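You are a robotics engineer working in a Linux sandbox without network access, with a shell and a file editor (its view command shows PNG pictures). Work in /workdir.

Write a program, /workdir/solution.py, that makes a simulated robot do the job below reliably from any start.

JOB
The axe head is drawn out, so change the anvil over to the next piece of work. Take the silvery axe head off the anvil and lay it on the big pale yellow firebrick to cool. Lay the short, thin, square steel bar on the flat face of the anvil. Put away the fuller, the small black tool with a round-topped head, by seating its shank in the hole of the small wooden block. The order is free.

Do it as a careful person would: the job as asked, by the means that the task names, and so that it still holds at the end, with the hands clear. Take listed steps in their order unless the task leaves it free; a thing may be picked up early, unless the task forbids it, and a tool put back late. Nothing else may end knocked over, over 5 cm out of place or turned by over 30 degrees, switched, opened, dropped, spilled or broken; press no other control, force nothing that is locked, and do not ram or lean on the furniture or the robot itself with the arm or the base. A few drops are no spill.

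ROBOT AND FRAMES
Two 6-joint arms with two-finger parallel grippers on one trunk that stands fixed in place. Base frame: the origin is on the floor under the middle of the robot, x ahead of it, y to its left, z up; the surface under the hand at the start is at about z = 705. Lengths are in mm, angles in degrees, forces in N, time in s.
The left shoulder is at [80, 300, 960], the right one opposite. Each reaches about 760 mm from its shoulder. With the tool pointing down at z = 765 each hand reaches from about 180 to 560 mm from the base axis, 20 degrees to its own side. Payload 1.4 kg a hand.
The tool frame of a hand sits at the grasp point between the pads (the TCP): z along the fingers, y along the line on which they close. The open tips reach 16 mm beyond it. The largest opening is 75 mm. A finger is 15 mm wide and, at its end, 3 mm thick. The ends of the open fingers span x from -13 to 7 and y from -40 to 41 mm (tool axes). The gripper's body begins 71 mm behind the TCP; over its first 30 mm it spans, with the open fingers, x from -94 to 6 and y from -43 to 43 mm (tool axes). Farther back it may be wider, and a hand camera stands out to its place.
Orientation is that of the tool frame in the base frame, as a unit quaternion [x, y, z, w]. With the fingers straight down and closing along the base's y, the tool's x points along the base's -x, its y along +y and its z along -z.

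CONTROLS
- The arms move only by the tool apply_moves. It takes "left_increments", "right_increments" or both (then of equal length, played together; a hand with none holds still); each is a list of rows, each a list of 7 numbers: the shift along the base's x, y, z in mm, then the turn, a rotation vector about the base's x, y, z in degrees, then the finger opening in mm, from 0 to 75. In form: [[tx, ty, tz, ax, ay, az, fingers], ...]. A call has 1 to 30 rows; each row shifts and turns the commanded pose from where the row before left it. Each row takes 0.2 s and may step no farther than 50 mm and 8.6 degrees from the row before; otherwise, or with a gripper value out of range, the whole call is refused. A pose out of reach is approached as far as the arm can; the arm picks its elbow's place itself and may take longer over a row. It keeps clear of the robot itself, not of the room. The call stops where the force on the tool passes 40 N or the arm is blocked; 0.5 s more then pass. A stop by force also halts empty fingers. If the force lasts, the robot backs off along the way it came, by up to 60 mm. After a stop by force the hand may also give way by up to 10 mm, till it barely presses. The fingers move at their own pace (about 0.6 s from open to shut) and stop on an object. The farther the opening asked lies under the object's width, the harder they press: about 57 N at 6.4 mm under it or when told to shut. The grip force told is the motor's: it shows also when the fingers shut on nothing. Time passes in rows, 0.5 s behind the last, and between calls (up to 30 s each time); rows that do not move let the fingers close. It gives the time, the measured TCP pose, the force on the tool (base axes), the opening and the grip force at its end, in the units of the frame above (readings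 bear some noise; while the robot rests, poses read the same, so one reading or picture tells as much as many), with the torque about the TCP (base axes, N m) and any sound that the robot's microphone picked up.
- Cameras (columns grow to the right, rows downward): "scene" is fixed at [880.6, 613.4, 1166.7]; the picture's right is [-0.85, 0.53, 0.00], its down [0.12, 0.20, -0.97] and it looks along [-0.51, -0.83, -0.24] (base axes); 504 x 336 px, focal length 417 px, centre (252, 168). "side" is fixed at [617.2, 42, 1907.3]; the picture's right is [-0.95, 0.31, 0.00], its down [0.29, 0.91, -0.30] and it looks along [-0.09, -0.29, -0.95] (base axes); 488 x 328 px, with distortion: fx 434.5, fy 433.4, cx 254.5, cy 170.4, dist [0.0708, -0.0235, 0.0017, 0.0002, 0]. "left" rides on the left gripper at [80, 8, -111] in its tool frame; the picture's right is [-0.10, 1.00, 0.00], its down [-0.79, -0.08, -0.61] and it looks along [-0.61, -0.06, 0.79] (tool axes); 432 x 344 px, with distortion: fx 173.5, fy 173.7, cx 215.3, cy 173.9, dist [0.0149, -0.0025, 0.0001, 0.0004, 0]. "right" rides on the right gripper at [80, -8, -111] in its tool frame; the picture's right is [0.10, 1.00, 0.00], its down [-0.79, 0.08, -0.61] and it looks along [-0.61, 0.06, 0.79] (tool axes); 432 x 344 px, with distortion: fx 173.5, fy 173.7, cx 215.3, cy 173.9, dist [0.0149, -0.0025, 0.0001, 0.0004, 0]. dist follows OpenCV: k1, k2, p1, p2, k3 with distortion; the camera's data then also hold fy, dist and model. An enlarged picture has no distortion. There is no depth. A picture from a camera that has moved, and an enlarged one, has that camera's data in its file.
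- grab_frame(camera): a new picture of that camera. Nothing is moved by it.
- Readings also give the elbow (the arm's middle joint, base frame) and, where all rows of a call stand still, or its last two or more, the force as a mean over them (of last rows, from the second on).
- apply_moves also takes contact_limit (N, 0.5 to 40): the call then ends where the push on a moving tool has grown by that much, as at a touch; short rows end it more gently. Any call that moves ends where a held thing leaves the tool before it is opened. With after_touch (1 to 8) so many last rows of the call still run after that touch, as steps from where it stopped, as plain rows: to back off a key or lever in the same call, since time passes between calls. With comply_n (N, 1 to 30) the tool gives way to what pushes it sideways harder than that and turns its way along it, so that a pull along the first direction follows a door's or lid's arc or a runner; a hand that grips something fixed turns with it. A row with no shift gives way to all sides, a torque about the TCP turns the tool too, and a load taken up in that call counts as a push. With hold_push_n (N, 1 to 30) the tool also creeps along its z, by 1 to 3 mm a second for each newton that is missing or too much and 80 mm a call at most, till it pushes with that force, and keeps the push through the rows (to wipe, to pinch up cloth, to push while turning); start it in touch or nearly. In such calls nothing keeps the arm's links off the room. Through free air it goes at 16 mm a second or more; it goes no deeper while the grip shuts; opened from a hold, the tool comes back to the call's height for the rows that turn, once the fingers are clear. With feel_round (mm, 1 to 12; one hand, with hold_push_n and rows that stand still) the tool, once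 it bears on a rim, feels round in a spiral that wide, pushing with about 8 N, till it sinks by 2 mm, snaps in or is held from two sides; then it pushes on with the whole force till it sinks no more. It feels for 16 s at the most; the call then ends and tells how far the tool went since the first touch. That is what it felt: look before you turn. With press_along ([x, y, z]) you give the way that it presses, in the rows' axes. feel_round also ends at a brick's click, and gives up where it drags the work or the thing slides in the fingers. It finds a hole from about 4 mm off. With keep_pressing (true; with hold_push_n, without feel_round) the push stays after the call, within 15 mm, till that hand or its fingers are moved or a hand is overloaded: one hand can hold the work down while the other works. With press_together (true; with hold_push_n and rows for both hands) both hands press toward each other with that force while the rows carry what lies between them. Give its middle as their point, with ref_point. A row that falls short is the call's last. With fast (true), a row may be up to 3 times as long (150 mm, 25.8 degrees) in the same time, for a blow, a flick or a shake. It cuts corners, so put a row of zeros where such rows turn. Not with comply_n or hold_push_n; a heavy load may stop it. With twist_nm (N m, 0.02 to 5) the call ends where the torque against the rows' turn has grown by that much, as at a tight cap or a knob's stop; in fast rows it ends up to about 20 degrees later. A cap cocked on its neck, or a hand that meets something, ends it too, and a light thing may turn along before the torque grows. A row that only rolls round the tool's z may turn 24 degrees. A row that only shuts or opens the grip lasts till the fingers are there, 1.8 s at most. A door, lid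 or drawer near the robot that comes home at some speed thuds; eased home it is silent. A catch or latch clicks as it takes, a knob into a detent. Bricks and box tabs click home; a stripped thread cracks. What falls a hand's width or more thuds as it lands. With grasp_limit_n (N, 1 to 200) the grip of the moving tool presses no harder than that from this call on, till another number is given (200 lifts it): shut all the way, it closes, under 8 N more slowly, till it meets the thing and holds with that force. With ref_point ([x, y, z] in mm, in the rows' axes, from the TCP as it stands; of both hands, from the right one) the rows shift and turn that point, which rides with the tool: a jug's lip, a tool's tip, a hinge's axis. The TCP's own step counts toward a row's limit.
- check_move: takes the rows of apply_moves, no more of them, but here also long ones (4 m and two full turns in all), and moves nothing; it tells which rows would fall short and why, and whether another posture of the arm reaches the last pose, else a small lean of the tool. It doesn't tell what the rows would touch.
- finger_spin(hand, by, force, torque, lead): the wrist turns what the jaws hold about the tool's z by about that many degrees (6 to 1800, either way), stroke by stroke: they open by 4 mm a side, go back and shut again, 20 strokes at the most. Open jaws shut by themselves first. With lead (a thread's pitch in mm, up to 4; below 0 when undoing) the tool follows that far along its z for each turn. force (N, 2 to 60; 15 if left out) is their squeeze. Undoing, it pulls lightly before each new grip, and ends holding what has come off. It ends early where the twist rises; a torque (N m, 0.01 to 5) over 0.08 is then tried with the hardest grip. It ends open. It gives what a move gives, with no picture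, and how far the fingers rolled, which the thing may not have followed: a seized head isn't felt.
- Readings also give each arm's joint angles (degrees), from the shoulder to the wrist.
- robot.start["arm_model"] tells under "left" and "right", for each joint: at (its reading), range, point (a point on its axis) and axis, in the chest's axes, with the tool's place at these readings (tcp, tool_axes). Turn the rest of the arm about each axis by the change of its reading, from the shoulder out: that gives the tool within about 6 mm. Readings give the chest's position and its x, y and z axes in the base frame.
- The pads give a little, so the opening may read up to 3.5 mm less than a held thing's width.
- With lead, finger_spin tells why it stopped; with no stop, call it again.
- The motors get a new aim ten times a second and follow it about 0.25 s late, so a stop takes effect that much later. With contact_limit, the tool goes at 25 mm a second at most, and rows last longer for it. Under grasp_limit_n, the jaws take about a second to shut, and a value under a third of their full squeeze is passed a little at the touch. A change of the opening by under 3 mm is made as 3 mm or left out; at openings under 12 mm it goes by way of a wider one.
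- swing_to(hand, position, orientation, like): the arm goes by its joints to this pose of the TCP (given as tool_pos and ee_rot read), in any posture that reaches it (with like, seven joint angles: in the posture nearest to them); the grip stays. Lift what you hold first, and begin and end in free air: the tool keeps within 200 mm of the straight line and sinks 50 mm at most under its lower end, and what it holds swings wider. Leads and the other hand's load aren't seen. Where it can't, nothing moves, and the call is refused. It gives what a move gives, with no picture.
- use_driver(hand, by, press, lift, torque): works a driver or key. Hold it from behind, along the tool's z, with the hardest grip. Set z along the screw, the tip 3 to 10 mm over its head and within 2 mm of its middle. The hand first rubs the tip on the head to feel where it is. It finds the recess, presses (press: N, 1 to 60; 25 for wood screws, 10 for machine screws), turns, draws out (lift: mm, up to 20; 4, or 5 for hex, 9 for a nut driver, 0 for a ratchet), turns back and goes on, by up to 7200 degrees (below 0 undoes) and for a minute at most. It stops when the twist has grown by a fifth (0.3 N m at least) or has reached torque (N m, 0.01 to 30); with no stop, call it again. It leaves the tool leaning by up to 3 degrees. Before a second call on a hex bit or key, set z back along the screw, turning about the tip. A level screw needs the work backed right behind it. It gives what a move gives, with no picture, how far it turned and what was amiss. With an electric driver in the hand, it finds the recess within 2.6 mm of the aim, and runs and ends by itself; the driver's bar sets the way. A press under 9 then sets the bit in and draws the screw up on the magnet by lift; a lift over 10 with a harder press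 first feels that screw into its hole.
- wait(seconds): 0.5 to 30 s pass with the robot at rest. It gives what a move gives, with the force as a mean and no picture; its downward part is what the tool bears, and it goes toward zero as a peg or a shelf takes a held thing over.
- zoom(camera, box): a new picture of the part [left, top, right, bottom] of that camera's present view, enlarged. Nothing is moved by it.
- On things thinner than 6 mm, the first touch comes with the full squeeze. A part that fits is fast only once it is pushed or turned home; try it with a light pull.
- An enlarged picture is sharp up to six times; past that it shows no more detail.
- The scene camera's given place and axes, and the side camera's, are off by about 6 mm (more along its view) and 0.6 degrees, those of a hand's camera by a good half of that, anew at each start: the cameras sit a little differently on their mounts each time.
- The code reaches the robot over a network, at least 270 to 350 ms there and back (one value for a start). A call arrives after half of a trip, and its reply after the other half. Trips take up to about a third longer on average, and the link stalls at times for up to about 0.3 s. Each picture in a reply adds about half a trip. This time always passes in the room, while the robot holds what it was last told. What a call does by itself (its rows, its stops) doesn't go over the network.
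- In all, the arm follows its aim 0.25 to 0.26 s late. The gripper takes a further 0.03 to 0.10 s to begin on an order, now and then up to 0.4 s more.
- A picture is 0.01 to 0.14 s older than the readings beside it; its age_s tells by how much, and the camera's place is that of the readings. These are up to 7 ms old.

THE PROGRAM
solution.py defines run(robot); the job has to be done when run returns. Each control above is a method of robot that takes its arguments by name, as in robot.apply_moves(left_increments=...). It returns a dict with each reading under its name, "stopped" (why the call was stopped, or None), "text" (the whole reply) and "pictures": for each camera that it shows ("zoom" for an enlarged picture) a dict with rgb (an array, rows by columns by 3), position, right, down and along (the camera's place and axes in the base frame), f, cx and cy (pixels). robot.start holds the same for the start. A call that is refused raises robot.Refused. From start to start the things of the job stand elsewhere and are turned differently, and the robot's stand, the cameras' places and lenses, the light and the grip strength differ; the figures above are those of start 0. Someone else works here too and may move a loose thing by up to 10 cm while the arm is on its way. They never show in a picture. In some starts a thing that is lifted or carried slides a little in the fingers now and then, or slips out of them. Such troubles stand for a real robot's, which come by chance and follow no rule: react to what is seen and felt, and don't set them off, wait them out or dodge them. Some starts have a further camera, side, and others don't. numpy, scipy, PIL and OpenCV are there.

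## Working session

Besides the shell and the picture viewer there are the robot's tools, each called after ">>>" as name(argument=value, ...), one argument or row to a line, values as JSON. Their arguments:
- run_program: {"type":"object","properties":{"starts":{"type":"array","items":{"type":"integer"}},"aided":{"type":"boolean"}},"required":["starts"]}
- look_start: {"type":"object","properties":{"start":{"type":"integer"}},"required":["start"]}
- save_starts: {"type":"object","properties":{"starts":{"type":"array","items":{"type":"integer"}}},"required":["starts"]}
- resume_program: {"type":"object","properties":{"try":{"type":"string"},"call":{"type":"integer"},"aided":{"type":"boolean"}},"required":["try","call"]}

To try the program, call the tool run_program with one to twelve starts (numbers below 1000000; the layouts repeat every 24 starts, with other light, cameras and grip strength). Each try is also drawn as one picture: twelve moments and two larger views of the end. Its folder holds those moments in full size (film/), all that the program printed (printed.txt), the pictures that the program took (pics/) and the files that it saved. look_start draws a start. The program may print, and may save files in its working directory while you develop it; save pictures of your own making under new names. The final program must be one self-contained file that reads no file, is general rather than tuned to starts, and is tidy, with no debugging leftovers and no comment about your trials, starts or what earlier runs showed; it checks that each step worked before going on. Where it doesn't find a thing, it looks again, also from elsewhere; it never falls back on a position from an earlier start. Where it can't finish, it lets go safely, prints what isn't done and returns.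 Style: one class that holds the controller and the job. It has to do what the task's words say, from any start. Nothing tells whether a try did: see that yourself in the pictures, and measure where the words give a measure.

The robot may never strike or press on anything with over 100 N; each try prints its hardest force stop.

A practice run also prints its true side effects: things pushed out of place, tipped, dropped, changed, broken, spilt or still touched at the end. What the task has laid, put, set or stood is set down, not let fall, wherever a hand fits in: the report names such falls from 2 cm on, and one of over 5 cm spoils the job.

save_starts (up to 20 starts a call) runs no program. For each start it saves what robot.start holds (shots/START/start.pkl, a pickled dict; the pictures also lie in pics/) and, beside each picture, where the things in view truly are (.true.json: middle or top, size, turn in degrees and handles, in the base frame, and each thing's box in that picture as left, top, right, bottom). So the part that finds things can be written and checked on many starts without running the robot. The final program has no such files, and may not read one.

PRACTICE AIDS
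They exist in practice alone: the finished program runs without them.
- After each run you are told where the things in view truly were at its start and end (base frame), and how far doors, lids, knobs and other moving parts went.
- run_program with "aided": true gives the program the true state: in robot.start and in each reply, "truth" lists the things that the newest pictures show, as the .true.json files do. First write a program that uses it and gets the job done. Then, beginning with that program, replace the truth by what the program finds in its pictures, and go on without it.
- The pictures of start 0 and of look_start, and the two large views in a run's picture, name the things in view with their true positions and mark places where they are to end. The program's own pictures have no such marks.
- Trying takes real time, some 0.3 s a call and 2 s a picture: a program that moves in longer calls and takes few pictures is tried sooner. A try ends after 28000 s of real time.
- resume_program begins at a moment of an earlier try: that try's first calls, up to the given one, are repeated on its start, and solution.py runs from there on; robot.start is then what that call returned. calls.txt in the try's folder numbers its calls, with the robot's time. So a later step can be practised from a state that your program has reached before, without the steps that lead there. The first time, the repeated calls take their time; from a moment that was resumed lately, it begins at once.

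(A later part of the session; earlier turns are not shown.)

>>> run_program(
  starts=[113,114,115,116,117,118,119,120,121,122,123,124],
  aided=false,
)

```text
start 113: the program ran to its end; ended at 641 s after 161 calls; force stops 0; side effects: none; picture: runs/041_start113/film.png
truly, at the start (base frame, mm): axe head forging middle [712.0, -335.0, 926.0], turned -169.0 degrees; yellow firebrick middle [495.0, -141.0, 737.0], turned -135.0 degrees; short square bar middle [580.0, -453.0, 711.0], turned -45.0 degrees; anvil face top [682.0, -331.0, 920.0], turned -79.0 degrees; bottom fuller middle [537.0, 85.0, 740.0], turned -90.0 degrees; hole in the wooden block top [460.0, -389.0, 714.0], turned -135.0 degrees; lid middle [385.0, -470.0, 781.0], turned -135.0 degrees; borax tub middle [385.0, -470.0, 744.0], turned -135.0 degrees; cross-pein hammer middle [665.0, 396.0, 721.0], turned -135.0 degrees; oil tin lid middle [477.0, -598.0, 910.0], turned -135.0 degrees; quench oil tin middle [477.0, -598.0, 800.0], turned -135.0 degrees; ball-pein hammer middle [154.0, -115.0, 717.0], turned -135.0 degrees; forge door middle [166.0, -661.0, 887.0], turned to 0.0 degrees (shut 0.0, open 100.0)
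truly, at the end (base frame, mm): axe head forging middle [485.0, -158.0, 781.0], turned -137.0 degrees; yellow firebrick middle [495.0, -141.0, 737.0], turned -135.0 degrees; short square bar middle [675.0, -332.0, 926.0], turned 1.0 degrees; anvil face top [682.0, -331.0, 920.0], turned -79.0 degrees; bottom fuller middle [460.0, -391.0, 749.0], turned 136.0 degrees; hole in the wooden block top [460.0, -389.0, 714.0], turned -135.0 degrees; cross-pein hammer middle [665.0, 396.0, 721.0], turned -135.0 degrees; lid middle [385.0, -470.0, 781.0], turned -135.0 degrees; oil tin lid middle [477.0, -598.0, 910.0], turned -135.0 degrees; borax tub middle [385.0, -470.0, 744.0], turned -135.0 degrees; quench oil tin middle [477.0, -598.0, 800.0], turned -135.0 degrees; forge door middle [166.0, -661.0, 887.0], turned to 0.0 degrees (shut 0.0, open 100.0)
truly, parts that move: forge door turns from 0 (shut) to 100 (open) degrees: 0 at the start, 0 to 0 on the way, 0 at the end; calliper leg turns from 0 (shut) to 60 (open) degrees: 0 at the start, 0 to 0 on the way, 0 at the end

start 114: the program ran to its end; ended at 622 s after 161 calls; force stops 0; side effects: none; picture: runs/041_start114/film.png
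truly, at the start (base frame, mm): axe head forging middle [712.0, -335.0, 926.0], turned -169.0 degrees; yellow firebrick middle [495.0, -141.0, 737.0], turned -135.0 degrees; short square bar middle [580.0, -453.0, 711.0], turned -45.0 degrees; anvil face top [682.0, -331.0, 920.0], turned -79.0 degrees; bottom fuller middle [537.0, 85.0, 740.0], turned -90.0 degrees; hole in the wooden block top [460.0, -389.0, 714.0], turned -135.0 degrees; lid middle [385.0, -470.0, 781.0], turned -135.0 degrees; borax tub middle [385.0, -470.0, 744.0], turned -135.0 degrees; cross-pein hammer middle [665.0, 396.0, 721.0], turned -135.0 degrees; oil tin lid middle [477.0, -598.0, 910.0], turned -135.0 degrees; quench oil tin middle [477.0, -598.0, 800.0], turned -135.0 degrees; ball-pein hammer middle [154.0, -115.0, 717.0], turned -135.0 degrees; forge door middle [166.0, -661.0, 887.0], turned to 0.0 degrees (shut 0.0, open 100.0)
truly, at the end (base frame, mm): axe head forging middle [493.0, -151.0, 781.0], turned -136.0 degrees; yellow firebrick middle [495.0, -141.0, 737.0], turned -135.0 degrees; short square bar middle [670.0, -335.0, 926.0], turned 0.0 degrees; anvil face top [682.0, -331.0, 920.0], turned -79.0 degrees; bottom fuller middle [459.0, -387.0, 749.0], turned -134.0 degrees; hole in the wooden block top [460.0, -389.0, 714.0], turned -135.0 degrees; cross-pein hammer middle [665.0, 396.0, 721.0], turned -135.0 degrees; lid middle [385.0, -470.0, 781.0], turned -135.0 degrees; oil tin lid middle [477.0, -598.0, 910.0], turned -135.0 degrees; borax tub middle [385.0, -470.0, 744.0], turned -135.0 degrees; quench oil tin middle [477.0, -598.0, 800.0], turned -135.0 degrees; forge door middle [166.0, -661.0, 887.0], turned to 0.0 degrees (shut 0.0, open 100.0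)
truly, parts that move: forge door turns from 0 (shut) to 100 (open) degrees: 0 at the start, 0 to 0 on the way, 0 at the end

start 115: the program ran to its end; ended at 585 s after 155 calls; force stops 0; side effects: none; picture: runs/041_start115/film.png
truly, at the start (base frame, mm): axe head forging middle [712.0, -406.0, 926.0], turned -169.0 degrees; yellow firebrick middle [495.0, -212.0, 737.0], turned -135.0 degrees; short square bar middle [580.0, -523.0, 711.0], turned -45.0 degrees; anvil face top [682.0, -401.0, 920.0], turned -79.0 degrees; bottom fuller middle [537.0, 14.0, 740.0], turned -90.0 degrees; hole in the wooden block top [460.0, -460.0, 714.0], turned -135.0 degrees; cross-pein hammer middle [665.0, 326.0, 721.0], turned -135.0 degrees; lid middle [385.0, -541.0, 781.0], turned -135.0 degrees; borax tub middle [385.0, -541.0, 744.0], turned -135.0 degrees; ball-pein hammer middle [154.0, -186.0, 717.0], turned -135.0 degrees; oil tin lid middle [477.0, -668.0, 910.0], turned -135.0 degrees; quench oil tin middle [477.0, -668.0, 800.0], turned -135.0 degrees
truly, at the end (base frame, mm): axe head forging middle [483.0, -224.0, 781.0], turned -136.0 degrees; yellow firebrick middle [495.0, -212.0, 737.0], turned -135.0 degrees; short square bar middle [666.0, -407.0, 926.0], turned -9.0 degrees; anvil face top [682.0, -401.0, 920.0], turned -79.0 degrees; bottom fuller middle [458.0, -459.0, 749.0], turned -136.0 degrees; hole in the wooden block top [460.0, -460.0, 714.0], turned -135.0 degrees; cross-pein hammer middle [665.0, 326.0, 721.0], turned -135.0 degrees; lid middle [385.0, -541.0, 781.0], turned -135.0 degrees; oil tin lid middle [477.0, -668.0, 910.0], turned -135.0 degrees; borax tub middle [385.0, -541.0,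 744.0], turned -135.0 degrees; quench oil tin middle [477.0, -668.0, 800.0], turned -135.0 degrees; forge door middle [166.0, -732.0, 887.0], turned to 0.0 degrees (shut 0.0, open 100.0)
truly, parts that move: forge door turns from 0 (shut) to 100 (open) degrees: 0 at the start, 0 to 0 on the way, 0 at the end

start 116: the program ran to its end; ended at 732 s after 191 calls; force stops 0; side effects: none; picture: runs/041_start116/film.png
truly, at the start (base frame, mm): axe head forging middle [712.0, -406.0, 926.0], turned -169.0 degrees; yellow firebrick middle [495.0, -212.0, 737.0], turned -135.0 degrees; short square bar middle [580.0, -523.0, 711.0], turned -45.0 degrees; anvil face top [682.0, -401.0, 920.0], turned -79.0 degrees; bottom fuller middle [537.0, 14.0, 740.0], turned -90.0 degrees; hole in the wooden block top [460.0, -460.0, 714.0], turned -135.0 degrees; forge door middle [166.0, -732.0, 887.0], turned to 0.0 degrees (shut 0.0, open 100.0); lid middle [385.0, -541.0, 781.0], turned -135.0 degrees; cross-pein hammer middle [665.0, 326.0, 721.0], turned -135.0 degrees; borax tub middle [385.0, -541.0, 744.0], turned -135.0 degrees; ball-pein hammer middle [154.0, -186.0, 717.0], turned -135.0 degrees; oil tin lid middle [477.0, -668.0, 910.0], turned -135.0 degrees; quench oil tin middle [477.0, -668.0, 800.0], turned -135.0 degrees
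truly, at the end (base frame, mm): axe head forging middle [504.0, -212.0, 781.0], turned -133.0 degrees; yellow firebrick middle [495.0, -212.0, 737.0], turned -135.0 degrees; short square bar middle [677.0, -404.0, 926.0], turned -8.0 degrees; anvil face top [682.0, -401.0, 920.0], turned -79.0 degrees; bottom fuller middle [459.0, -460.0, 749.0], turned -135.0 degrees; hole in the wooden block top [460.0, -460.0, 714.0], turned -135.0 degrees; cross-pein hammer middle [665.0, 326.0, 721.0], turned -135.0 degrees; lid middle [385.0, -541.0, 781.0], turned -135.0 degrees; oil tin lid middle [477.0, -668.0, 910.0], turned -135.0 degrees; borax tub middle [385.0, -541.0, 744.0], turned -135.0 degrees; quench oil tin middle [477.0, -668.0, 800.0], turned -135.0 degrees; forge door middle [166.0, -732.0, 887.0], turned to 0.0 degrees (shut 0.0, open 100.0)
truly, parts that move: forge door turns from 0 (shut) to 100 (open) degrees: 0 at the start, 0 to 0 on the way, 0 at the end; calliper leg turns from 0 (shut) to 60 (open) degrees: 0 at the start, 0 to 0 on the way, 0 at the end

start 117: the program ran to its end; ended at 675 s after 178 calls; force stops 0; side effects: none; picture: runs/041_start117/film.png
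truly, at the start (base frame, mm): axe head forging middle [712.0, -335.0, 926.0], turned -169.0 degrees; yellow firebrick middle [495.0, -141.0, 737.0], turned -135.0 degrees; short square bar middle [580.0, -453.0, 711.0], turned -45.0 degrees; anvil face top [682.0, -331.0, 920.0], turned -79.0 degrees; bottom fuller middle [537.0, 85.0, 740.0], turned -90.0 degrees; hole in the wooden block top [460.0, -389.0, 714.0], turned -135.0 degrees; lid middle [385.0, -470.0, 781.0], turned -135.0 degrees; borax tub middle [385.0, -470.0, 744.0], turned -135.0 degrees; cross-pein hammer middle [665.0, 396.0, 721.0], turned -135.0 degrees; oil tin lid middle [477.0, -598.0, 910.0], turned -135.0 degrees; quench oil tin middle [477.0, -598.0, 800.0], turned -135.0 degrees; ball-pein hammer middle [154.0, -115.0, 717.0], turned -135.0 degrees; forge door middle [166.0, -661.0, 887.0], turned to 0.0 degrees (shut 0.0, open 100.0)
truly, at the end (base frame, mm): axe head forging middle [490.0, -152.0, 781.0], turned -137.0 degrees; yellow firebrick middle [495.0, -141.0, 737.0], turned -135.0 degrees; short square bar middle [682.0, -333.0, 926.0], turned 0.0 degrees; anvil face top [682.0, -331.0, 920.0], turned -79.0 degrees; bottom fuller middle [461.0, -389.0, 749.0], turned 45.0 degrees; hole in the wooden block top [460.0, -389.0, 714.0], turned -135.0 degrees; cross-pein hammer middle [665.0, 396.0, 721.0], turned -135.0 degrees; lid middle [385.0, -470.0, 781.0], turned -135.0 degrees; oil tin lid middle [477.0, -598.0, 910.0], turned -135.0 degrees; borax tub middle [385.0, -470.0, 744.0], turned -135.0 degrees; quench oil tin middle [477.0, -598.0, 800.0], turned -135.0 degrees; forge door middle [166.0, -661.0, 887.0], turned to 0.0 degrees (shut 0.0, open 100.0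)
truly, parts that move: forge door turns from 0 (shut) to 100 (open) degrees: 0 at the start, 0 to 0 on the way, 0 at the end; calliper leg turns from 0 (shut) to 60 (open) degrees: 0 at the start, 0 to 0 on the way, 0 at the end

start 118: the program ran to its end; ended at 567 s after 141 calls; force stops 0; side effects: none; picture: runs/041_start118/film.png
truly, at the start (base frame, mm): axe head forging middle [712.0, -335.0, 926.0], turned -169.0 degrees; yellow firebrick middle [495.0, -141.0, 737.0], turned -135.0 degrees; short square bar middle [580.0, -453.0, 711.0], turned -45.0 degrees; anvil face top [682.0, -331.0, 920.0], turned -79.0 degrees; bottom fuller middle [537.0, 85.0, 740.0], turned -90.0 degrees; hole in the wooden block top [460.0, -389.0, 714.0], turned -135.0 degrees; lid middle [385.0, -470.0, 781.0], turned -135.0 degrees; borax tub middle [385.0, -470.0, 744.0], turned -135.0 degrees; cross-pein hammer middle [665.0, 396.0, 721.0], turned -135.0 degrees; oil tin lid middle [477.0, -598.0, 910.0], turned -135.0 degrees; quench oil tin middle [477.0, -598.0, 800.0], turned -135.0 degrees; ball-pein hammer middle [154.0, -115.0, 717.0], turned -135.0 degrees; forge door middle [166.0, -661.0, 887.0], turned to 0.0 degrees (shut 0.0, open 100.0)
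truly, at the end (base frame, mm): axe head forging middle [500.0, -142.0, 781.0], turned -136.0 degrees; yellow firebrick middle [495.0, -141.0, 737.0], turned -135.0 degrees; short square bar middle [671.0, -337.0, 926.0], turned 1.0 degrees; anvil face top [682.0, -331.0, 920.0], turned -79.0 degrees; bottom fuller middle [461.0, -389.0, 749.0], turned -135.0 degrees; hole in the wooden block top [460.0, -389.0, 714.0], turned -135.0 degrees; cross-pein hammer middle [665.0, 396.0, 721.0], turned -135.0 degrees; lid middle [385.0, -470.0, 781.0], turned -135.0 degrees; oil tin lid middle [477.0, -598.0, 910.0], turned -135.0 degrees; borax tub middle [385.0, -470.0, 744.0], turned -135.0 degrees; quench oil tin middle [477.0, -598.0, 800.0], turned -135.0 degrees; forge door middle [166.0, -661.0, 887.0], turned to 0.0 degrees (shut 0.0, open 100.0)
truly, parts that move: forge door turns from 0 (shut) to 100 (open) degrees: 0 at the start, 0 to 0 on the way, 0 at the end

start 119: the program ran to its end; ended at 537 s after 139 calls; force stops 0; side effects: none; picture: runs/041_start119/film.png
truly, at the start (base frame, mm): axe head forging middle [712.0, -335.0, 926.0], turned -169.0 degrees; yellow firebrick middle [495.0, -141.0, 737.0], turned -135.0 degrees; short square bar middle [580.0, -453.0, 711.0], turned -45.0 degrees; anvil face top [682.0, -331.0, 920.0], turned -79.0 degrees; bottom fuller middle [537.0, 85.0, 740.0], turned -90.0 degrees; hole in the wooden block top [460.0, -389.0, 714.0], turned -135.0 degrees; lid middle [385.0, -470.0, 781.0], turned -135.0 degrees; borax tub middle [385.0, -470.0, 744.0], turned -135.0 degrees; cross-pein hammer middle [665.0, 396.0, 721.0], turned -135.0 degrees; oil tin lid middle [477.0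, -598.0, 910.0], turned -135.0 degrees; quench oil tin middle [477.0, -598.0, 800.0], turned -135.0 degrees; ball-pein hammer middle [154.0, -115.0, 717.0], turned -135.0 degrees; forge door middle [166.0, -661.0, 887.0], turned to 0.0 degrees (shut 0.0, open 100.0)
truly, at the end (base frame, mm): axe head forging middle [486.0, -160.0, 781.0], turned -134.0 degrees; yellow firebrick middle [495.0, -141.0, 737.0], turned -135.0 degrees; short square bar middle [680.0, -333.0, 926.0], turned 0.0 degrees; anvil face top [682.0, -331.0, 920.0], turned -79.0 degrees; bottom fuller middle [461.0, -389.0, 749.0], turned -135.0 degrees; hole in the wooden block top [460.0, -389.0, 714.0], turned -135.0 degrees; cross-pein hammer middle [665.0, 396.0, 721.0], turned -135.0 degrees; lid middle [385.0, -470.0, 781.0], turned -135.0 degrees; oil tin lid middle [477.0, -598.0, 910.0], turned -135.0 degrees; borax tub middle [385.0, -470.0, 744.0], turned -135.0 degrees; quench oil tin middle [477.0, -598.0, 800.0], turned -135.0 degrees; forge door middle [166.0, -661.0, 887.0], turned to 0.0 degrees (shut 0.0, open 100.0)
truly, parts that move: forge door turns from 0 (shut) to 100 (open) degrees: 0 at the start, 0 to 0 on the way, 0 at the end; calliper leg turns from 0 (shut) to 60 (open) degrees: 0 at the start, 0 to 0 on the way, 0 at the end

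start 120: the program ran to its end; ended at 782 s after 202 calls; force stops 0; side effects: none; picture: runs/041_start120/film.png
truly, at the start (base frame, mm): axe head forging middle [712.0, -406.0, 926.0], turned -169.0 degrees; yellow firebrick middle [495.0, -212.0, 737.0], turned -135.0 degrees; short square bar middle [580.0, -523.0, 711.0], turned -45.0 degrees; anvil face top [682.0, -401.0, 920.0], turned -79.0 degrees; bottom fuller middle [537.0, 14.0, 740.0], turned -90.0 degrees; hole in the wooden block top [460.0, -460.0, 714.0], turned -135.0 degrees; forge door middle [166.0, -732.0, 887.0], turned to 0.0 degrees (shut 0.0, open 100.0); cross-pein hammer middle [665.0, 326.0, 721.0], turned -135.0 degrees; lid middle [385.0, -541.0, 781.0], turned -135.0 degrees; borax tub middle [385.0, -541.0, 744.0], turned -135.0 degrees; ball-pein hammer middle [154.0, -186.0, 717.0], turned -135.0 degrees; oil tin lid middle [477.0, -668.0, 910.0], turned -135.0 degrees; quench oil tin middle [477.0, -668.0, 800.0], turned -135.0 degrees
truly, at the end (base frame, mm): axe head forging middle [477.0, -235.0, 781.0], turned -133.0 degrees; yellow firebrick middle [495.0, -212.0, 737.0], turned -135.0 degrees; short square bar middle [678.0, -405.0, 926.0], turned -7.0 degrees; anvil face top [682.0, -401.0, 920.0], turned -79.0 degrees; bottom fuller middle [461.0, -460.0, 749.0], turned -135.0 degrees; hole in the wooden block top [460.0, -460.0, 714.0], turned -135.0 degrees; cross-pein hammer middle [665.0, 326.0, 721.0], turned -135.0 degrees; lid middle [385.0, -541.0, 781.0], turned -135.0 degrees; oil tin lid middle [477.0, -668.0, 910.0], turned -135.0 degrees; borax tub middle [385.0, -541.0, 744.0], turned -135.0 degrees; quench oil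 tin middle [477.0, -668.0, 800.0], turned -135.0 degrees; forge door middle [166.0, -732.0, 887.0], turned to 0.0 degrees (shut 0.0, open 100.0)
truly, parts that move: forge door turns from 0 (shut) to 100 (open) degrees: 0 at the start, 0 to 0 on the way, 0 at the end; calliper leg turns from 0 (shut) to 60 (open) degrees: 0 at the start, 0 to 0 on the way, 0 at the end

start 121: the program ran to its end; ended at 578 s after 146 calls; force stops 0; side effects: none; picture: runs/041_start121/film.png
truly, at the start (base frame, mm): axe head forging middle [712.0, -335.0, 926.0], turned -169.0 degrees; yellow firebrick middle [495.0, -141.0, 737.0], turned -135.0 degrees; short square bar middle [580.0, -453.0, 711.0], turned -45.0 degrees; anvil face top [682.0, -331.0, 920.0], turned -79.0 degrees; bottom fuller middle [537.0, 85.0, 740.0], turned -90.0 degrees; hole in the wooden block top [460.0, -389.0, 714.0], turned -135.0 degrees; lid middle [385.0, -470.0, 781.0], turned -135.0 degrees; borax tub middle [385.0, -470.0, 744.0], turned -135.0 degrees; cross-pein hammer middle [665.0, 396.0, 721.0], turned -135.0 degrees; oil tin lid middle [477.0, -598.0, 910.0], turned -135.0 degrees; quench oil tin middle [477.0, -598.0, 800.0], turned -135.0 degrees; ball-pein hammer middle [154.0, -115.0, 717.0], turned -135.0 degrees; forge door middle [166.0, -661.0, 887.0], turned to 0.0 degrees (shut 0.0, open 100.0)
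truly, at the end (base frame, mm): axe head forging middle [492.0, -151.0, 781.0], turned -135.0 degrees; yellow firebrick middle [495.0, -141.0, 737.0], turned -135.0 degrees; short square bar middle [678.0, -332.0, 926.0], turned -9.0 degrees; anvil face top [682.0, -331.0, 920.0], turned -79.0 degrees; bottom fuller middle [460.0, -388.0, 749.0], turned -135.0 degrees; hole in the wooden block top [460.0, -389.0, 714.0], turned -135.0 degrees; cross-pein hammer middle [665.0, 396.0, 721.0], turned -135.0 degrees; lid middle [385.0, -470.0, 781.0], turned -135.0 degrees; oil tin lid middle [477.0, -598.0, 910.0], turned -135.0 degrees; borax tub middle [385.0, -470.0, 744.0], turned -135.0 degrees; quench oil tin middle [477.0, -598.0, 800.0], turned -135.0 degrees; forge door middle [166.0, -661.0, 887.0], turned to 0.0 degrees (shut 0.0, open 100.0)
truly, parts that move: forge door turns from 0 (shut) to 100 (open) degrees: 0 at the start, 0 to 0 on the way, 0 at the end; calliper leg turns from 0 (shut) to 60 (open) degrees: 0 at the start, 0 to 0 on the way, 0 at the end

start 122: the program ran to its end; ended at 576 s after 145 calls; force stops 0; side effects: none; picture: runs/041_start122/film.png
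truly, at the start (base frame, mm): axe head forging middle [712.0, -406.0, 926.0], turned -169.0 degrees; yellow firebrick middle [495.0, -212.0, 737.0], turned -135.0 degrees; short square bar middle [580.0, -523.0, 711.0], turned -45.0 degrees; anvil face top [682.0, -401.0, 920.0], turned -79.0 degrees; bottom fuller middle [537.0, 14.0, 740.0], turned -90.0 degrees; hole in the wooden block top [460.0, -460.0, 714.0], turned -135.0 degrees; forge door middle [166.0, -732.0, 887.0], turned to 0.0 degrees (shut 0.0, open 100.0); lid middle [385.0, -541.0, 781.0], turned -135.0 degrees; cross-pein hammer middle [665.0, 326.0, 721.0], turned -135.0 degrees; borax tub middle [385.0, -541.0, 744.0], turned -135.0 degrees; ball-pein hammer middle [154.0, -186.0, 717.0], turned -135.0 degrees; oil tin lid middle [477.0, -668.0, 910.0], turned -135.0 degrees; quench oil tin middle [477.0, -668.0, 800.0], turned -135.0 degrees
truly, at the end (base frame, mm): axe head forging middle [482.0, -232.0, 781.0], turned -135.0 degrees; yellow firebrick middle [495.0, -212.0, 737.0], turned -135.0 degrees; short square bar middle [674.0, -404.0, 926.0], turned -9.0 degrees; anvil face top [682.0, -401.0, 920.0], turned -79.0 degrees; bottom fuller middle [460.0, -459.0, 749.0], turned -135.0 degrees; hole in the wooden block top [460.0, -460.0, 714.0], turned -135.0 degrees; cross-pein hammer middle [665.0, 326.0, 721.0], turned -135.0 degrees; lid middle [385.0, -541.0, 781.0], turned -135.0 degrees; oil tin lid middle [477.0, -668.0, 910.0], turned -135.0 degrees; borax tub middle [385.0, -541.0, 744.0], turned -135.0 degrees; quench oil tin middle [477.0, -668.0, 800.0], turned -135.0 degrees; forge door middle [166.0, -732.0, 887.0], turned to 0.0 degrees (shut 0.0, open 100.0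)
truly, parts that move: forge door turns from 0 (shut) to 100 (open) degrees: 0 at the start, 0 to 0 on the way, 0 at the end; calliper leg turns from 0 (shut) to 60 (open) degrees: 0 at the start, 0 to 0 on the way, 0 at the end

start 123: the program ran to its end; ended at 827 s after 232 calls; force stops 0; side effects: none; picture: runs/041_start123/film.png
truly, at the start (base frame, mm): axe head forging middle [712.0, -335.0, 926.0], turned -169.0 degrees; yellow firebrick middle [495.0, -141.0, 737.0], turned -135.0 degrees; short square bar middle [580.0, -453.0, 711.0], turned -45.0 degrees; anvil face top [682.0, -331.0, 920.0], turned -79.0 degrees; bottom fuller middle [537.0, 85.0, 740.0], turned -90.0 degrees; hole in the wooden block top [460.0, -389.0, 714.0], turned -135.0 degrees; lid middle [385.0, -470.0, 781.0], turned -135.0 degrees; borax tub middle [385.0, -470.0, 744.0], turned -135.0 degrees; cross-pein hammer middle [665.0, 396.0, 721.0], turned -135.0 degrees; oil tin lid middle [477.0, -598.0, 910.0], turned -135.0 degrees; quench oil tin middle [477.0, -598.0, 800.0], turned -135.0 degrees; ball-pein hammer middle [154.0, -115.0, 717.0], turned -135.0 degrees; forge door middle [166.0, -661.0, 887.0], turned to 0.0 degrees (shut 0.0, open 100.0)
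truly, at the end (base frame, mm): axe head forging middle [490.0, -152.0, 781.0], turned -134.0 degrees; yellow firebrick middle [495.0, -141.0, 737.0], turned -135.0 degrees; short square bar middle [681.0, -330.0, 926.0], turned 1.0 degrees; anvil face top [682.0, -331.0, 920.0], turned -79.0 degrees; bottom fuller middle [461.0, -389.0, 749.0], turned -135.0 degrees; hole in the wooden block top [460.0, -389.0, 714.0], turned -135.0 degrees; cross-pein hammer middle [665.0, 396.0, 721.0], turned -135.0 degrees; lid middle [385.0, -470.0, 781.0], turned -135.0 degrees; oil tin lid middle [477.0, -598.0, 910.0], turned -135.0 degrees; borax tub middle [385.0, -470.0, 744.0], turned -135.0 degrees; quench oil tin middle [477.0, -598.0, 800.0], turned -135.0 degrees; forge door middle [166.0, -661.0, 887.0], turned to 0.0 degrees (shut 0.0, open 100.0)
truly, parts that move: forge door turns from 0 (shut) to 100 (open) degrees: 0 at the start, 0 to 0 on the way, 0 at the end; calliper leg turns from 0 (shut) to 60 (open) degrees: 0 at the start, 0 to 0 on the way, 0 at the end

start 124: the program ran to its end; ended at 572 s after 144 calls; force stops 0; side effects: none; picture: runs/041_start124/film.png
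truly, at the start (base frame, mm): axe head forging middle [712.0, -406.0, 926.0], turned -169.0 degrees; yellow firebrick middle [495.0, -212.0, 737.0], turned -135.0 degrees; short square bar middle [580.0, -523.0, 711.0], turned -45.0 degrees; anvil face top [682.0, -401.0, 920.0], turned -79.0 degrees; bottom fuller middle [537.0, 14.0, 740.0], turned -90.0 degrees; hole in the wooden block top [460.0, -460.0, 714.0], turned -135.0 degrees; cross-pein hammer middle [665.0, 326.0, 721.0], turned -135.0 degrees; lid middle [385.0, -541.0, 781.0], turned -135.0 degrees; borax tub middle [385.0, -541.0, 744.0], turned -135.0 degrees; ball-pein hammer middle [154.0, -186.0, 717.0], turned -135.0 degrees; oil tin lid middle [477.0, -668.0, 910.0], turned -135.0 degrees; quench oil tin middle [477.0, -668.0, 800.0], turned -135.0 degrees
truly, at the end (base frame, mm): axe head forging middle [479.0, -230.0, 781.0], turned -136.0 degrees; yellow firebrick middle [495.0, -212.0, 737.0], turned -135.0 degrees; short square bar middle [677.0, -404.0, 926.0], turned 1.0 degrees; anvil face top [682.0, -401.0, 920.0], turned -79.0 degrees; bottom fuller middle [460.0, -459.0, 749.0], turned -135.0 degrees; hole in the wooden block top [460.0, -460.0, 714.0], turned -135.0 degrees; cross-pein hammer middle [665.0, 326.0, 721.0], turned -135.0 degrees; lid middle [385.0, -541.0, 781.0], turned -135.0 degrees; oil tin lid middle [477.0, -668.0, 910.0], turned -135.0 degrees; borax tub middle [385.0, -541.0, 744.0], turned -135.0 degrees; quench oil tin middle [477.0, -668.0, 800.0], turned -135.0 degrees; forge door middle [166.0, -732.0, 887.0], turned to 0.0 degrees (shut 0.0, open 100.0)
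truly, parts that move: forge door turns from 0 (shut) to 100 (open) degrees: 0 at the start, 0 to 0 on the way, 0 at the end; calliper leg turns from 0 (shut) to 60 (open) degrees: 0 at the start, 0 to 0 on the way, 0 at the end
```

```bash
cd /workdir && cp solution.py final_v4.py && for d in runs/041_start*; do echo "== $d printed: $(wc -c < $d/printed.txt) bytes; calls $(wc -l < $d/calls.txt)"; done; ls runs/041_start123; head -20 runs/041_start123/calls.txt | cut -c1-260
```

```text
== runs/041_start113 printed: 0 bytes; calls 161
== runs/041_start114 printed: 0 bytes; calls 161
== runs/041_start115 printed: 0 bytes; calls 155
== runs/041_start116 printed: 0 bytes; calls 191
== runs/041_start117 printed: 0 bytes; calls 178
== runs/041_start118 printed: 0 bytes; calls 141
== runs/041_start119 printed: 0 bytes; calls 139
== runs/041_start120 printed: 0 bytes; calls 202
== runs/041_start121 printed: 0 bytes; calls 146
== runs/041_start122 printed: 0 bytes; calls 145
== runs/041_start123 printed: 0 bytes; calls 232
== runs/041_start124 printed: 0 bytes; calls 144
calls.txt
film
film.png
pics
printed.txt
solution.py
1 5.0 s apply_moves
2 5.3 s grab_frame
3 8.5 s apply_moves
4 8.8 s grab_frame
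5 13.4 s apply_moves
6 13.7 s grab_frame
7 19.5 s apply_moves
8 19.8 s grab_frame
9 24.4 s apply_moves
10 24.8 s grab_frame
11 28.6 s apply_moves
12 28.9 s grab_frame
13 32.3 s apply_moves
14 32.6 s grab_frame
15 67.8 s apply_moves
16 68.2 s zoom
17 71.1 s apply_moves
18 71.5 s zoom
19 88.8 s apply_moves
20 93.9 s apply_moves
```

View /workdir/runs/041_start123/film.png

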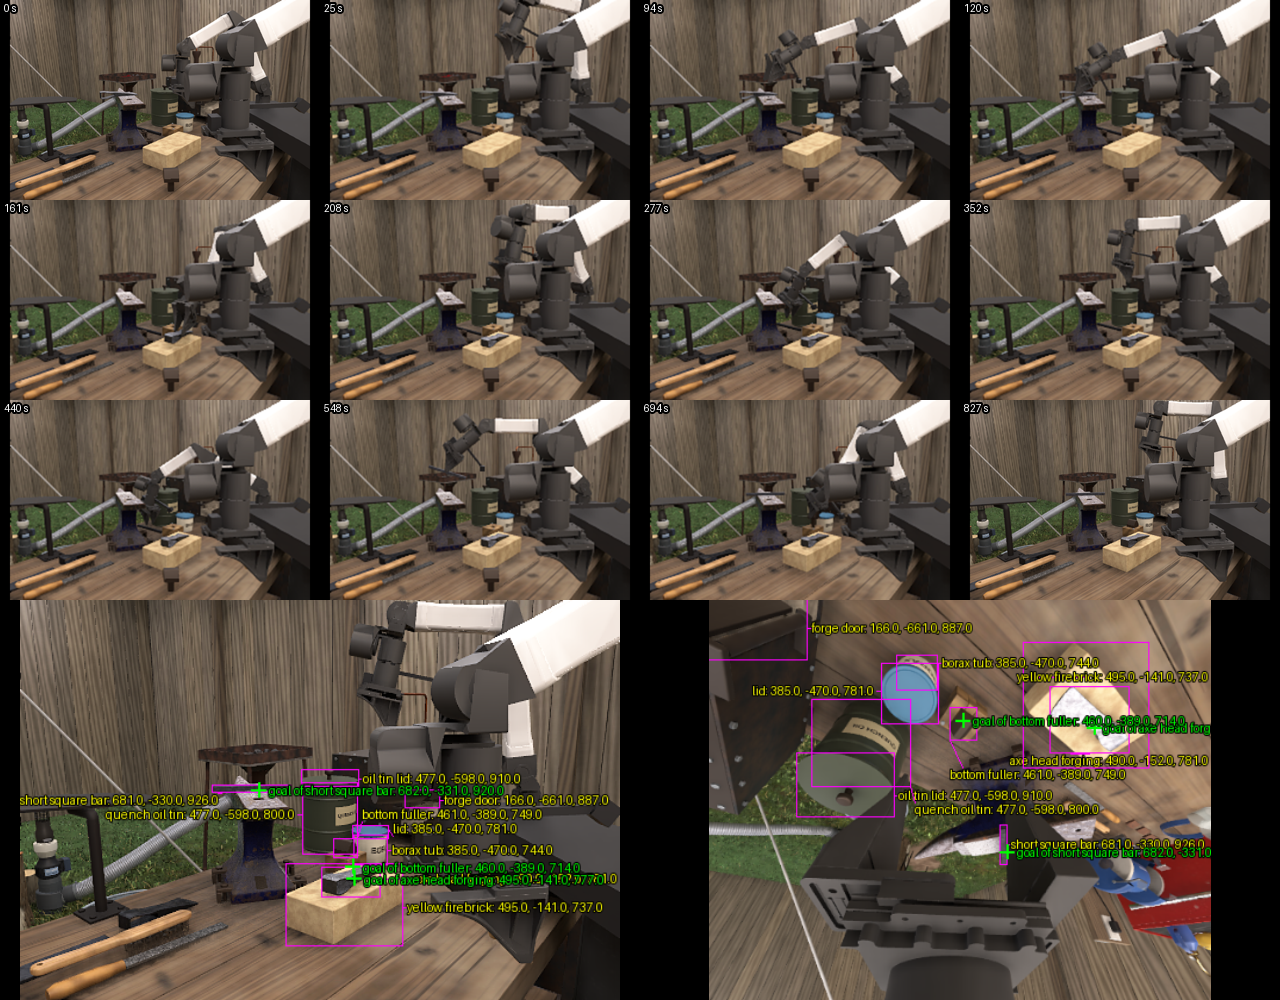

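```bash
cd /workdir && for d in runs/041_start*; do echo "== $d"; grep -vE "^[0-9]+ [0-9.]+ s (apply_moves|grab_frame|zoom|wait|check_move|swing_to)\s*$" $d/calls.txt | cut -c1-200; done; cat mm.py; ls runs/041_start123/pics | grep png | wc -l
```

```text
== runs/041_start113
== runs/041_start114
== runs/041_start115
== runs/041_start116
== runs/041_start117
== runs/041_start118
== runs/041_start119
== runs/041_start120
== runs/041_start121
== runs/041_start122
== runs/041_start123
== runs/041_start124
import sys,glob,os
from PIL import Image, ImageDraw
d,a,b,out=sys.argv[1],int(sys.argv[2]),int(sys.argv[3]),sys.argv[4]
fs=[f for f in sorted(glob.glob(f'runs/{d}/pics/*.png')) if a<=int(os.path.basename(f).split('_')[0])<=b]
print(len(fs))
W,H,n=200,160,9
im=Image.new('RGB',(W*n,H*((len(fs)+n-1)//n)))
for i,f in enumerate(fs):
    p=Image.open(f).convert('RGB').resize((W,H)); ImageDraw.Draw(p).text((2,2),os.path.basename(f)[:-4],fill=(255,255,0)); im.paste(p,(i%n*W,i//n*H))
im.save(out)
72
```

```bash
cd /workdir && sed -n 1180,1501p solution.py
```

```text
    def recognise(self, thing, view, reach):
        """Fit a thing to a close view, within a reach of where it is thought to be; tells whether it is there."""
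        spread = np.array([reach, reach, reach, 0.3, 0.3, reach]) / 3
        fit = fits_from(thing.shape, [(thing.frame, 1)], [view], shifts_across(view, reach), spread, self.others(thing))[0]
        if fit.score > SURE:
            thing.frame = fit.frame
        return fit.score > (0.7 * SURE if thing is self.bar else SURE)  # seen end on, the bar shows little outline

    def refit_held(self, arm, view=None):
        """Measure how the thing sits in the fingers."""
        shape, back = arm.thing.shape, inverse(self.tool(arm))
        view = view or self.look(arm, placed(self.carried(arm), shape.middle), shape.size.max() + 60)
        in_hand = Record(**{**vars(view), "pose": back @ view.pose, "clear": view.past_hand})
        arm.held = fit_in_hand(shape, arm.held, in_hand, [Record(shape=t.shape, frame=back @ t.frame) for t in self.others()])

    # ------------------------------------------------------------ planning

    def goals(self, thing):
        """The poses in which a thing may be let go for good, and what each costs."""
        if thing is self.axe:
            top = self.brick.frame @ pose(self.brick.shape.size[2] * Z)
            goals = [(top @ spin(Z, yaw + end) @ pose(along * X) @ rest, abs(yaw) / 15 + abs(along) / 25)
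                     for end, yaw, along, rest in product((0, 180), range(-20, 21, 10), (-24, -12, 0, 12, 24), thing.shape.rests)]
        elif thing is self.bar:
            goals = [(self.anvil.frame @ pose(across * Y + (6 + 38 * np.tan(np.radians(abs(tilt)))) * Z, yaw * Z) @ spin(Y, tilt),
                      (tilt / 7) ** 2 / 2 + abs(across) / 12)
                     for yaw, tilt, across in product(range(0, 360, 10), range(-15, 16, 3), (-10, 0, 10))]
        else:
            goals = [(self.block.frame @ pose((BLOCK_TOP - SHANK + short) * Z, yaw * Z), short / 8)
                     for yaw, short in product(range(0, 360, 90), (0, 4, 8, 12))]
        return map(np.array, zip(*goals))

    def stops(self, thing):
        """Poses on free spots of the bench where a thing may be laid down for a new grip, and their costs."""
        points = grid(MAP_LOW, MAP_HIGH, MAP_STEP, BENCH_Z)
        free = (room_at(self.others(thing), points + 10 * Z) > 8) & (self.unknown < BENCH_Z + 12)
        room = np.minimum(ndimage.distance_transform_edt(free) * MAP_STEP, 80 + thing.shape.size[0] / 2)
        spots = [points.reshape(-1, 3)[np.argmax(4 * room - np.linalg.norm(points - [x, y, BENCH_Z], axis=-1))]
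                 for x, y in ((400, 0), (380, -150))]
        stops = [(pose(spot, yaw * Z) @ rest @ spin(Z, flip), 2.0 * (thing is self.fuller and i == 0))
                 for spot, yaw, (i, rest), flip in product(spots, range(0, 360, 30), enumerate(thing.shape.lays), (0, 180))]
        return map(np.array, zip(*stops))

    def goal_costs(self, arm, thing, grasps):
        """The goals, and what each costs with each grasp; the fuller's shank has to be seen well from above."""
        goals, extras = self.goals(thing)
        extras[room_at(self.others(thing), placed(goals, thing.shape.middle)) < -2] = np.inf
        costs = extras[:, None] + self.strain(arm, thing, goals[:, None] @ grasps)
        if thing is self.fuller:
            elevation = np.degrees(np.arcsin(unit(placed(grasps, arm.mount[:3, 3]))[:, 2]))
            costs += np.minimum(((elevation - 48) / 20) ** 2, 6)
        return goals, costs

    def strain(self, arm, thing, tools):
        return awkwardness(arm, tools, thing.shape, self.others(thing), self.unknown)

    def plan(self, thing):
        """The arm and grasp of the cheapest way to a goal, and what the way on from each stop costs."""
        shape, (stops, extras) = thing.shape, self.stops(thing)
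        effort = REGRASP + shape.costs + np.array([[0 if arm.survey else 2] for arm in self.arms])
        tools = skewed_grasps(thing)
        picks = effort[:, None] + shape.skew_costs[:, None] + [self.strain(arm, thing, tools) for arm in self.arms]
        for arm, missed in thing.misses:
            apart = np.linalg.norm(turn_between(missed, tools), axis=-1)
            apart += np.linalg.norm((tools - missed)[..., :3, 3], axis=-1) / 2
            picks[int(arm is self.arms[1])] += 3 * np.exp(-(apart / 20) ** 2)
        direct = best = np.array([self.goal_costs(arm, thing, shape.grasps)[1].min(0) for arm in self.arms])
        onward = np.full(len(stops), np.inf)
        if (picks[:, 0] + direct).min() > 2 * REGRASP + 2:
            via = np.array([self.strain(arm, thing, stops[:, None] @ shape.grasps) for arm in self.arms])
            for _ in range(3):
                onward = extras + (via + (effort + best)[:, None]).min((0, 2))
                best = np.minimum(direct, (via + onward[:, None]).min(1))
        costs = picks + best[:, None]
        from_above = (tools[0, :, 2, 2] < -0.5) & (np.abs(tools[0, :, 2, 1]) < 0.5) & (middle_of(thing)[2] < BENCH_Z + 55)
        costs[:, 1:] = picks[:, 1:] + 3 * REGRASP + best[:, from_above].min(initial=np.inf)
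        if np.isinf(costs.min()):
            return None
        hand, skew, grasp = np.unravel_index(costs.argmin(), costs.shape)
        return Record(arm=self.arms[hand], approach=inverse(thing.frame) @ tools[skew, grasp], grasp=shape.grasps[grasp],
                      width=shape.widths[grasp], skewed=skew > 0, stops=stops, onward=np.minimum(onward, 50 + extras))

    def destination(self, step, aside):
        """The cheapest pose in which the held thing can be let go, and whether that is a goal or a stop."""
        arm, grasp = step.arm, inverse(step.arm.held)
        goals, costs = self.goal_costs(arm, arm.thing, grasp[None])
        frames = np.concatenate([goals, step.stops])
        costs = np.concatenate([costs[:, 0] + 100 * aside, step.onward + self.strain(arm, arm.thing, step.stops @ grasp)])
        costs += np.linalg.norm(turn_between(self.carried(arm), frames), axis=1) / 90
        costs += np.linalg.norm((self.carried(arm) - frames)[:, :2, 3], axis=1) / 400
        if np.isinf(costs.min()):
            return self.below(arm), False
        return frames[costs.argmin()], costs.argmin() < len(goals)

    # ------------------------------------------------------------ handling

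    def let_go(self, arm, opening):
        """Open the fingers without a jerk and draw them back."""
        arm.thing, arm.load = None, 0.0
        self.slide(arm, self.tool(arm))
        self.fingers(arm, opening)
        self.slide(arm, backed_off(self.tool(arm)), 10)

    def reach_for(self, thing, step, trusted):
        """Bring the open fingers round a thing that close looks show, or that is trusted to be there."""
        arm, width = step.arm, thing.shape.size.max() + 70
        if not arm.survey:
            self.survey(arm)
        arm.opening, stand_off = thing.shape.opening, backed_off(thing.frame @ step.approach)
        if not (self.travel(arm, stand_off) and self.settle(arm, stand_off, 4)):
            return False
        if not (self.recognise(thing, self.look(arm, middle_of(thing), width), 12) or trusted):
            return False
        tool, thing.touched = self.unsunk(thing, thing.frame, 3) @ step.approach, True
        self.slide(arm, tool @ pose(-22 * Z))
        self.slide(arm, pose(-6 * (thing is self.bar) * Z) @ tool, shake=True)
        arrived = np.linalg.norm((self.tool(arm) - tool)[:3, 3]) < TOUCH
        sight = np.linspace(self.camera(arm, arm.mount)[:3, 3], middle_of(thing), 30)
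        trusted |= unit(sight[0] - sight[-1])[2] < 0.25 or room_at(self.others(thing), sight[:-5]).min() < 2  # no fair look
        if not (arrived and (self.recognise(thing, self.look(arm, middle_of(thing), 1.3 * width), 4) or trusted)):
            self.let_go(arm, arm.opening)
            return False
        if thing is self.bar:  # narrowed fingers get further down on a thin thing
            self.fingers(arm, 24)
            self.slide(arm, pose(-(10 if step.skewed else 7) * Z) @ tool, shake=True)
        return True

    def pick(self, thing, step):
        """Grasp the thing between the fingers and lift it; a skewed grasp only draws it clear."""
        arm = step.arm
        arm.held = inverse(step.grasp)
        arm.held[[0, 2], 3] = (inverse(self.tool(arm)) @ thing.frame)[[0, 2], 3]
        self.fingers(arm, 0)
        square = abs(arm.gap - step.width) < 0.3 * step.width + 2
        if step.skewed and arm.gap > EMPTY:
            return self.draw_clear(thing, step, square)
        if not square:
            return self.let_go(arm, thing.shape.opening)
        arm.thing, thing.frame = thing, None
        self.slide(arm, self.tool(arm), load=thing.shape.kg)
        self.slide(arm, pose(LIFT * Z) @ self.tool(arm), 6)

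    def balanced(self, arm):
        """Whether the bar is held about its middle: seen on both sides of the fingers, but not past its nearer end."""
        frame = self.carried(arm)
        view = self.look(arm, frame[:3, 3], 300)
        probes = np.sign(placed(inverse(frame), view.pose[:3, 3])) * [(-50, 0, 5), (50, 0, -5), (100, 0, -5)]
        pixels = project(view, placed(frame, probes))
        far, near, past = sample(likeness(view, self.bar.shape.colour), pixels)
        return not (np.array([far < 0.25, near < 0.25, past > 0.8]) & (sample(view.past_hand, pixels) > 0.9)).any()

    def draw_clear(self, thing, step, square):
        """Draw the gripped thing along the bench to where a plain grasp is easy; if square, it has turned to the fingers."""
        arm, tool, shifts = step.arm, self.tool(step.arm), grid((-120, -120), (121, 121), 20).reshape(-1, 3)
        yaw = angle_about(Z, (thing.frame @ step.grasp)[:3, 1], tool[:3, 1]) * square
        gripped = self.unsunk(thing, spin(Z, yaw, tool[:3, 3]) @ thing.frame)
        frames, points = pose(shifts) @ gripped, placed(gripped, thing.shape.middles[::3])
        ways = np.linspace(0 * shifts, shifts, 10, axis=1)[:, :, None] + 6 * Z
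        rooms = room_at(self.others(thing), ways + np.concatenate([points, self.extent(arm, tool[None])[0]]), NO_FLOOR).min(-1)
        costs = np.min([self.strain(hand, thing, frames[:, None] @ thing.shape.grasps).min(1) for hand in self.arms], axis=0)
        costs = ndimage.gaussian_filter(np.minimum(costs, 20).reshape(13, 13), 0.8).ravel() + np.linalg.norm(shifts, axis=1) / 50
        costs += 2 * np.maximum(np.minimum(rooms[:, 0], 10) - rooms.min(1), 0)
        costs += np.clip(-clearance(self.unknown, points + ways[:, -1] + 12 * Z), 0, 40).mean(1) / 4
        best = np.argmin(costs + 20 * (joint_margins(arm, pose(shifts) @ tool)[0].min(1) < 3))
        self.slide(arm, pose(8 * Z) @ tool, 3)
        self.slide(arm, pose(shifts[best] + 6 * Z) @ tool, 5)
        thing.frame = frames[best]
        self.let_go(arm, thing.shape.opening)

    def below(self, arm):
        """The pose in which the held thing would come to rest straight below the hand."""
        frames = pose(np.outer(range(0, -500, -4), Z)) @ self.carried(arm)
        return frames[np.argmax(room_at(self.others(), placed(frames[:, None], arm.thing.shape.middles)).min(1) < 2)]

    def holds(self, arm):
        """Whether the thing is still in the hand; one that has slipped out is thought to lie below it."""
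        if arm.thing and arm.gap < EMPTY:
            arm.thing.frame, arm.thing.fallen = self.below(arm), True
            self.let_go(arm, arm.thing.shape.opening)
        return arm.thing is not None

    def release(self, arm):
        """Give the held thing's weight to what it rests on, and let it go."""
        if self.holds(arm):
            self.slide(arm, pose(-6 * Z) @ self.tool(arm), 3, load=0.0)
            arm.thing.frame, arm.thing.fallen = self.carried(arm), False
            self.let_go(arm, arm.thing.shape.opening)

    def carry(self, arm, frame, within=None):
        """Bring the held thing to a pose in free air; tells whether it got there."""
        goal = frame @ inverse(arm.held)
        return self.travel(arm, goal) and (within is None or self.settle(arm, goal, within)) and arm.gap >= EMPTY

    def put(self, step):
        """Set the held thing down at a goal, or else at a stop, and let it go."""
        arm, thing = step.arm, step.arm.thing
        stand = {"axe": self.brick, "fuller": self.block}.get(thing.name)
        for attempt in range(7):
            if not self.holds(arm) or self.time > TIME_LIMIT:
                return
            self.refit_held(arm)
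            goal, final = self.destination(step, attempt > 3)
            if not self.carry(arm, pose(OVERLOOK * Z) @ goal):
                continue
            if final and stand and not self.recognise(stand, self.look(arm, middle_of(stand), stand.shape.size[0] + 90), 12):
                self.find(stand, [arm])
                if attempt < 2:
                    continue
            self.refit_held(arm)
            goal, final = self.destination(step, attempt > 3)
            if (self.seat if final and thing is self.fuller else self.lay)(arm, goal):
                return self.release(arm)

    def lay(self, arm, goal):
        """Lower the held thing till the arm is felt to stay behind; tells whether it rests."""
        if self.carry(arm, pose(22 * Z) @ goal, 3):
            for depth in range(8, 60, 8):
                aim = pose(-depth * Z) @ goal @ inverse(arm.held)
                moved = self.slide(arm, aim, 3, shake=True)
                if not moved or (self.tool(arm) - aim)[2, 3] > 4:
                    return True
        return False

    def sight_shank(self, arm):
        """Where the end of the fuller's shank is seen to be, from the mouth of the block's hole."""
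        view = self.look(arm, placed(self.block.frame, (BLOCK_TOP + 10) * Z), 130)
        self.refit_held(arm, view)
        view.clear = view.past_hand * clear_of(view, self.fuller.shape.body, self.carried(arm))
        self.recognise(self.block, view, 4)
        return self.carried(arm)[:3, 3] - placed(self.block.frame, BLOCK_TOP * Z)

    def seat(self, arm, goal):
        """Line the shank up with the hole by sight and lower it in; tells whether it went in.

        Pressed on the rim, the shank slides outward from the shoulder, so it comes down a little short of the hole.
        """
        seated = inverse(self.block.frame) @ goal
        outward = unit((goal[:3, 3] - arm.base) * (X + Y))
        axes = np.array([outward, np.cross(Z, outward), Z])

        def tool_for(end):
            return pose(end @ axes + (BLOCK_TOP - seated[2, 3]) * Z) @ self.block.frame @ seated @ inverse(arm.held)

        if not self.carry(arm, tool_for([-4, 0, 13]) @ arm.held, 3):
            return False
        for short, aside in ((4, 0), (6, 0), (4, 1.6), (4, -1.6), (7, 3.2), (7, -3.2)):
            for _ in range(4):
                end = axes @ self.sight_shank(arm)
                if (np.abs(end - [-short, aside, 5]) < [1.6, 0.8, 3.5]).all():
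                    break
                if not self.settle(arm, tool_for([-short, aside, 6]), 0.8):
                    return False
            if not self.slide(arm, tool_for([-2, aside, -14]), 1.5, shake=True):
                return False
            if self.tool(arm)[2, 3] < tool_for([0, 0, -7])[2, 3]:
                self.slide(arm, tool_for([0, 0, seated[2, 3] - BLOCK_TOP]), 4, shake=True)
                return True
            self.slide(arm, pose(12 * Z) @ self.tool(arm), 4)
        return False

    # ------------------------------------------------------------ the job

    def in_place(self, thing):
        if thing is self.fuller:
            seat = placed(inverse(self.block.frame), thing.frame[:3, 3]) - (BLOCK_TOP - SHANK) * Z
            return np.abs(seat).max() < 9 and thing.frame[2, 2] > 0.98
        stand, leeway = (self.brick, (45, 25)) if thing is self.axe else (self.anvil, (55, 22))
        local = placed(inverse(stand.frame), middle_of(thing))
        return (np.abs(local[:2]) < leeway).all() and -12 < local[2] - stand.shape.corners[:, 2].max() < 25

    def shift(self, thing):
        """Bring a thing to its place; tells whether it is seen there.  One that has fallen there is set down afresh."""
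        before, deadline = None, min(self.time + PATIENCE, TIME_LIMIT)
        while True:
            if thing is self.axe and thing.touched:
                self.find(self.brick, self.arms)
            if not self.find(thing, self.arms):
                return False
            if self.in_place(thing) and not thing.fallen:
                return True
            step = self.plan(thing) if self.time < deadline else None
            if step is None:
                return False
            trusted, before = before is not None and np.linalg.norm(middle_of(thing) - before) < 10, middle_of(thing)
            tool, self.checked = thing.frame @ step.approach, False
            if self.reach_for(thing, step, trusted):
                self.pick(thing, step)
            if self.holds(step.arm):
                if thing is not self.bar or trusted or self.balanced(step.arm):
                    self.put(step)
                self.empty(step.arm)
            else:
                thing.misses.append((step.arm, tool))

    def empty(self, arm):
        """Set down, where it is, whatever the hand still holds."""
        if self.holds(arm):
            self.lay(arm, self.below(arm))
            self.release(arm)

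    def run(self):
        """Go through the three things until a round finds nothing more to handle."""
        undone = work = [self.axe, self.bar, self.fuller]
        try:
            for _ in range(3 if self.find_stands() else 0):
                self.checked = True
                undone = [thing for thing in work if not self.shift(thing)]
                if self.checked:
                    break
        except self.robot.Refused as refusal:
            print("The robot refused a call:", refusal)
        for arm in self.arms:
            self.empty(arm)
            if not arm.parked:
                self.park(arm)
        for thing in undone:
            print(f"Not done: {thing.shape.task}.")


def run(robot):
    AnvilChange(robot).run()
```

```bash
cd /workdir && for s in 123 120 116 117; do python mm.py 041_start$s 15 400 m_$s.png; done
```

```text
63
56
50
49
```

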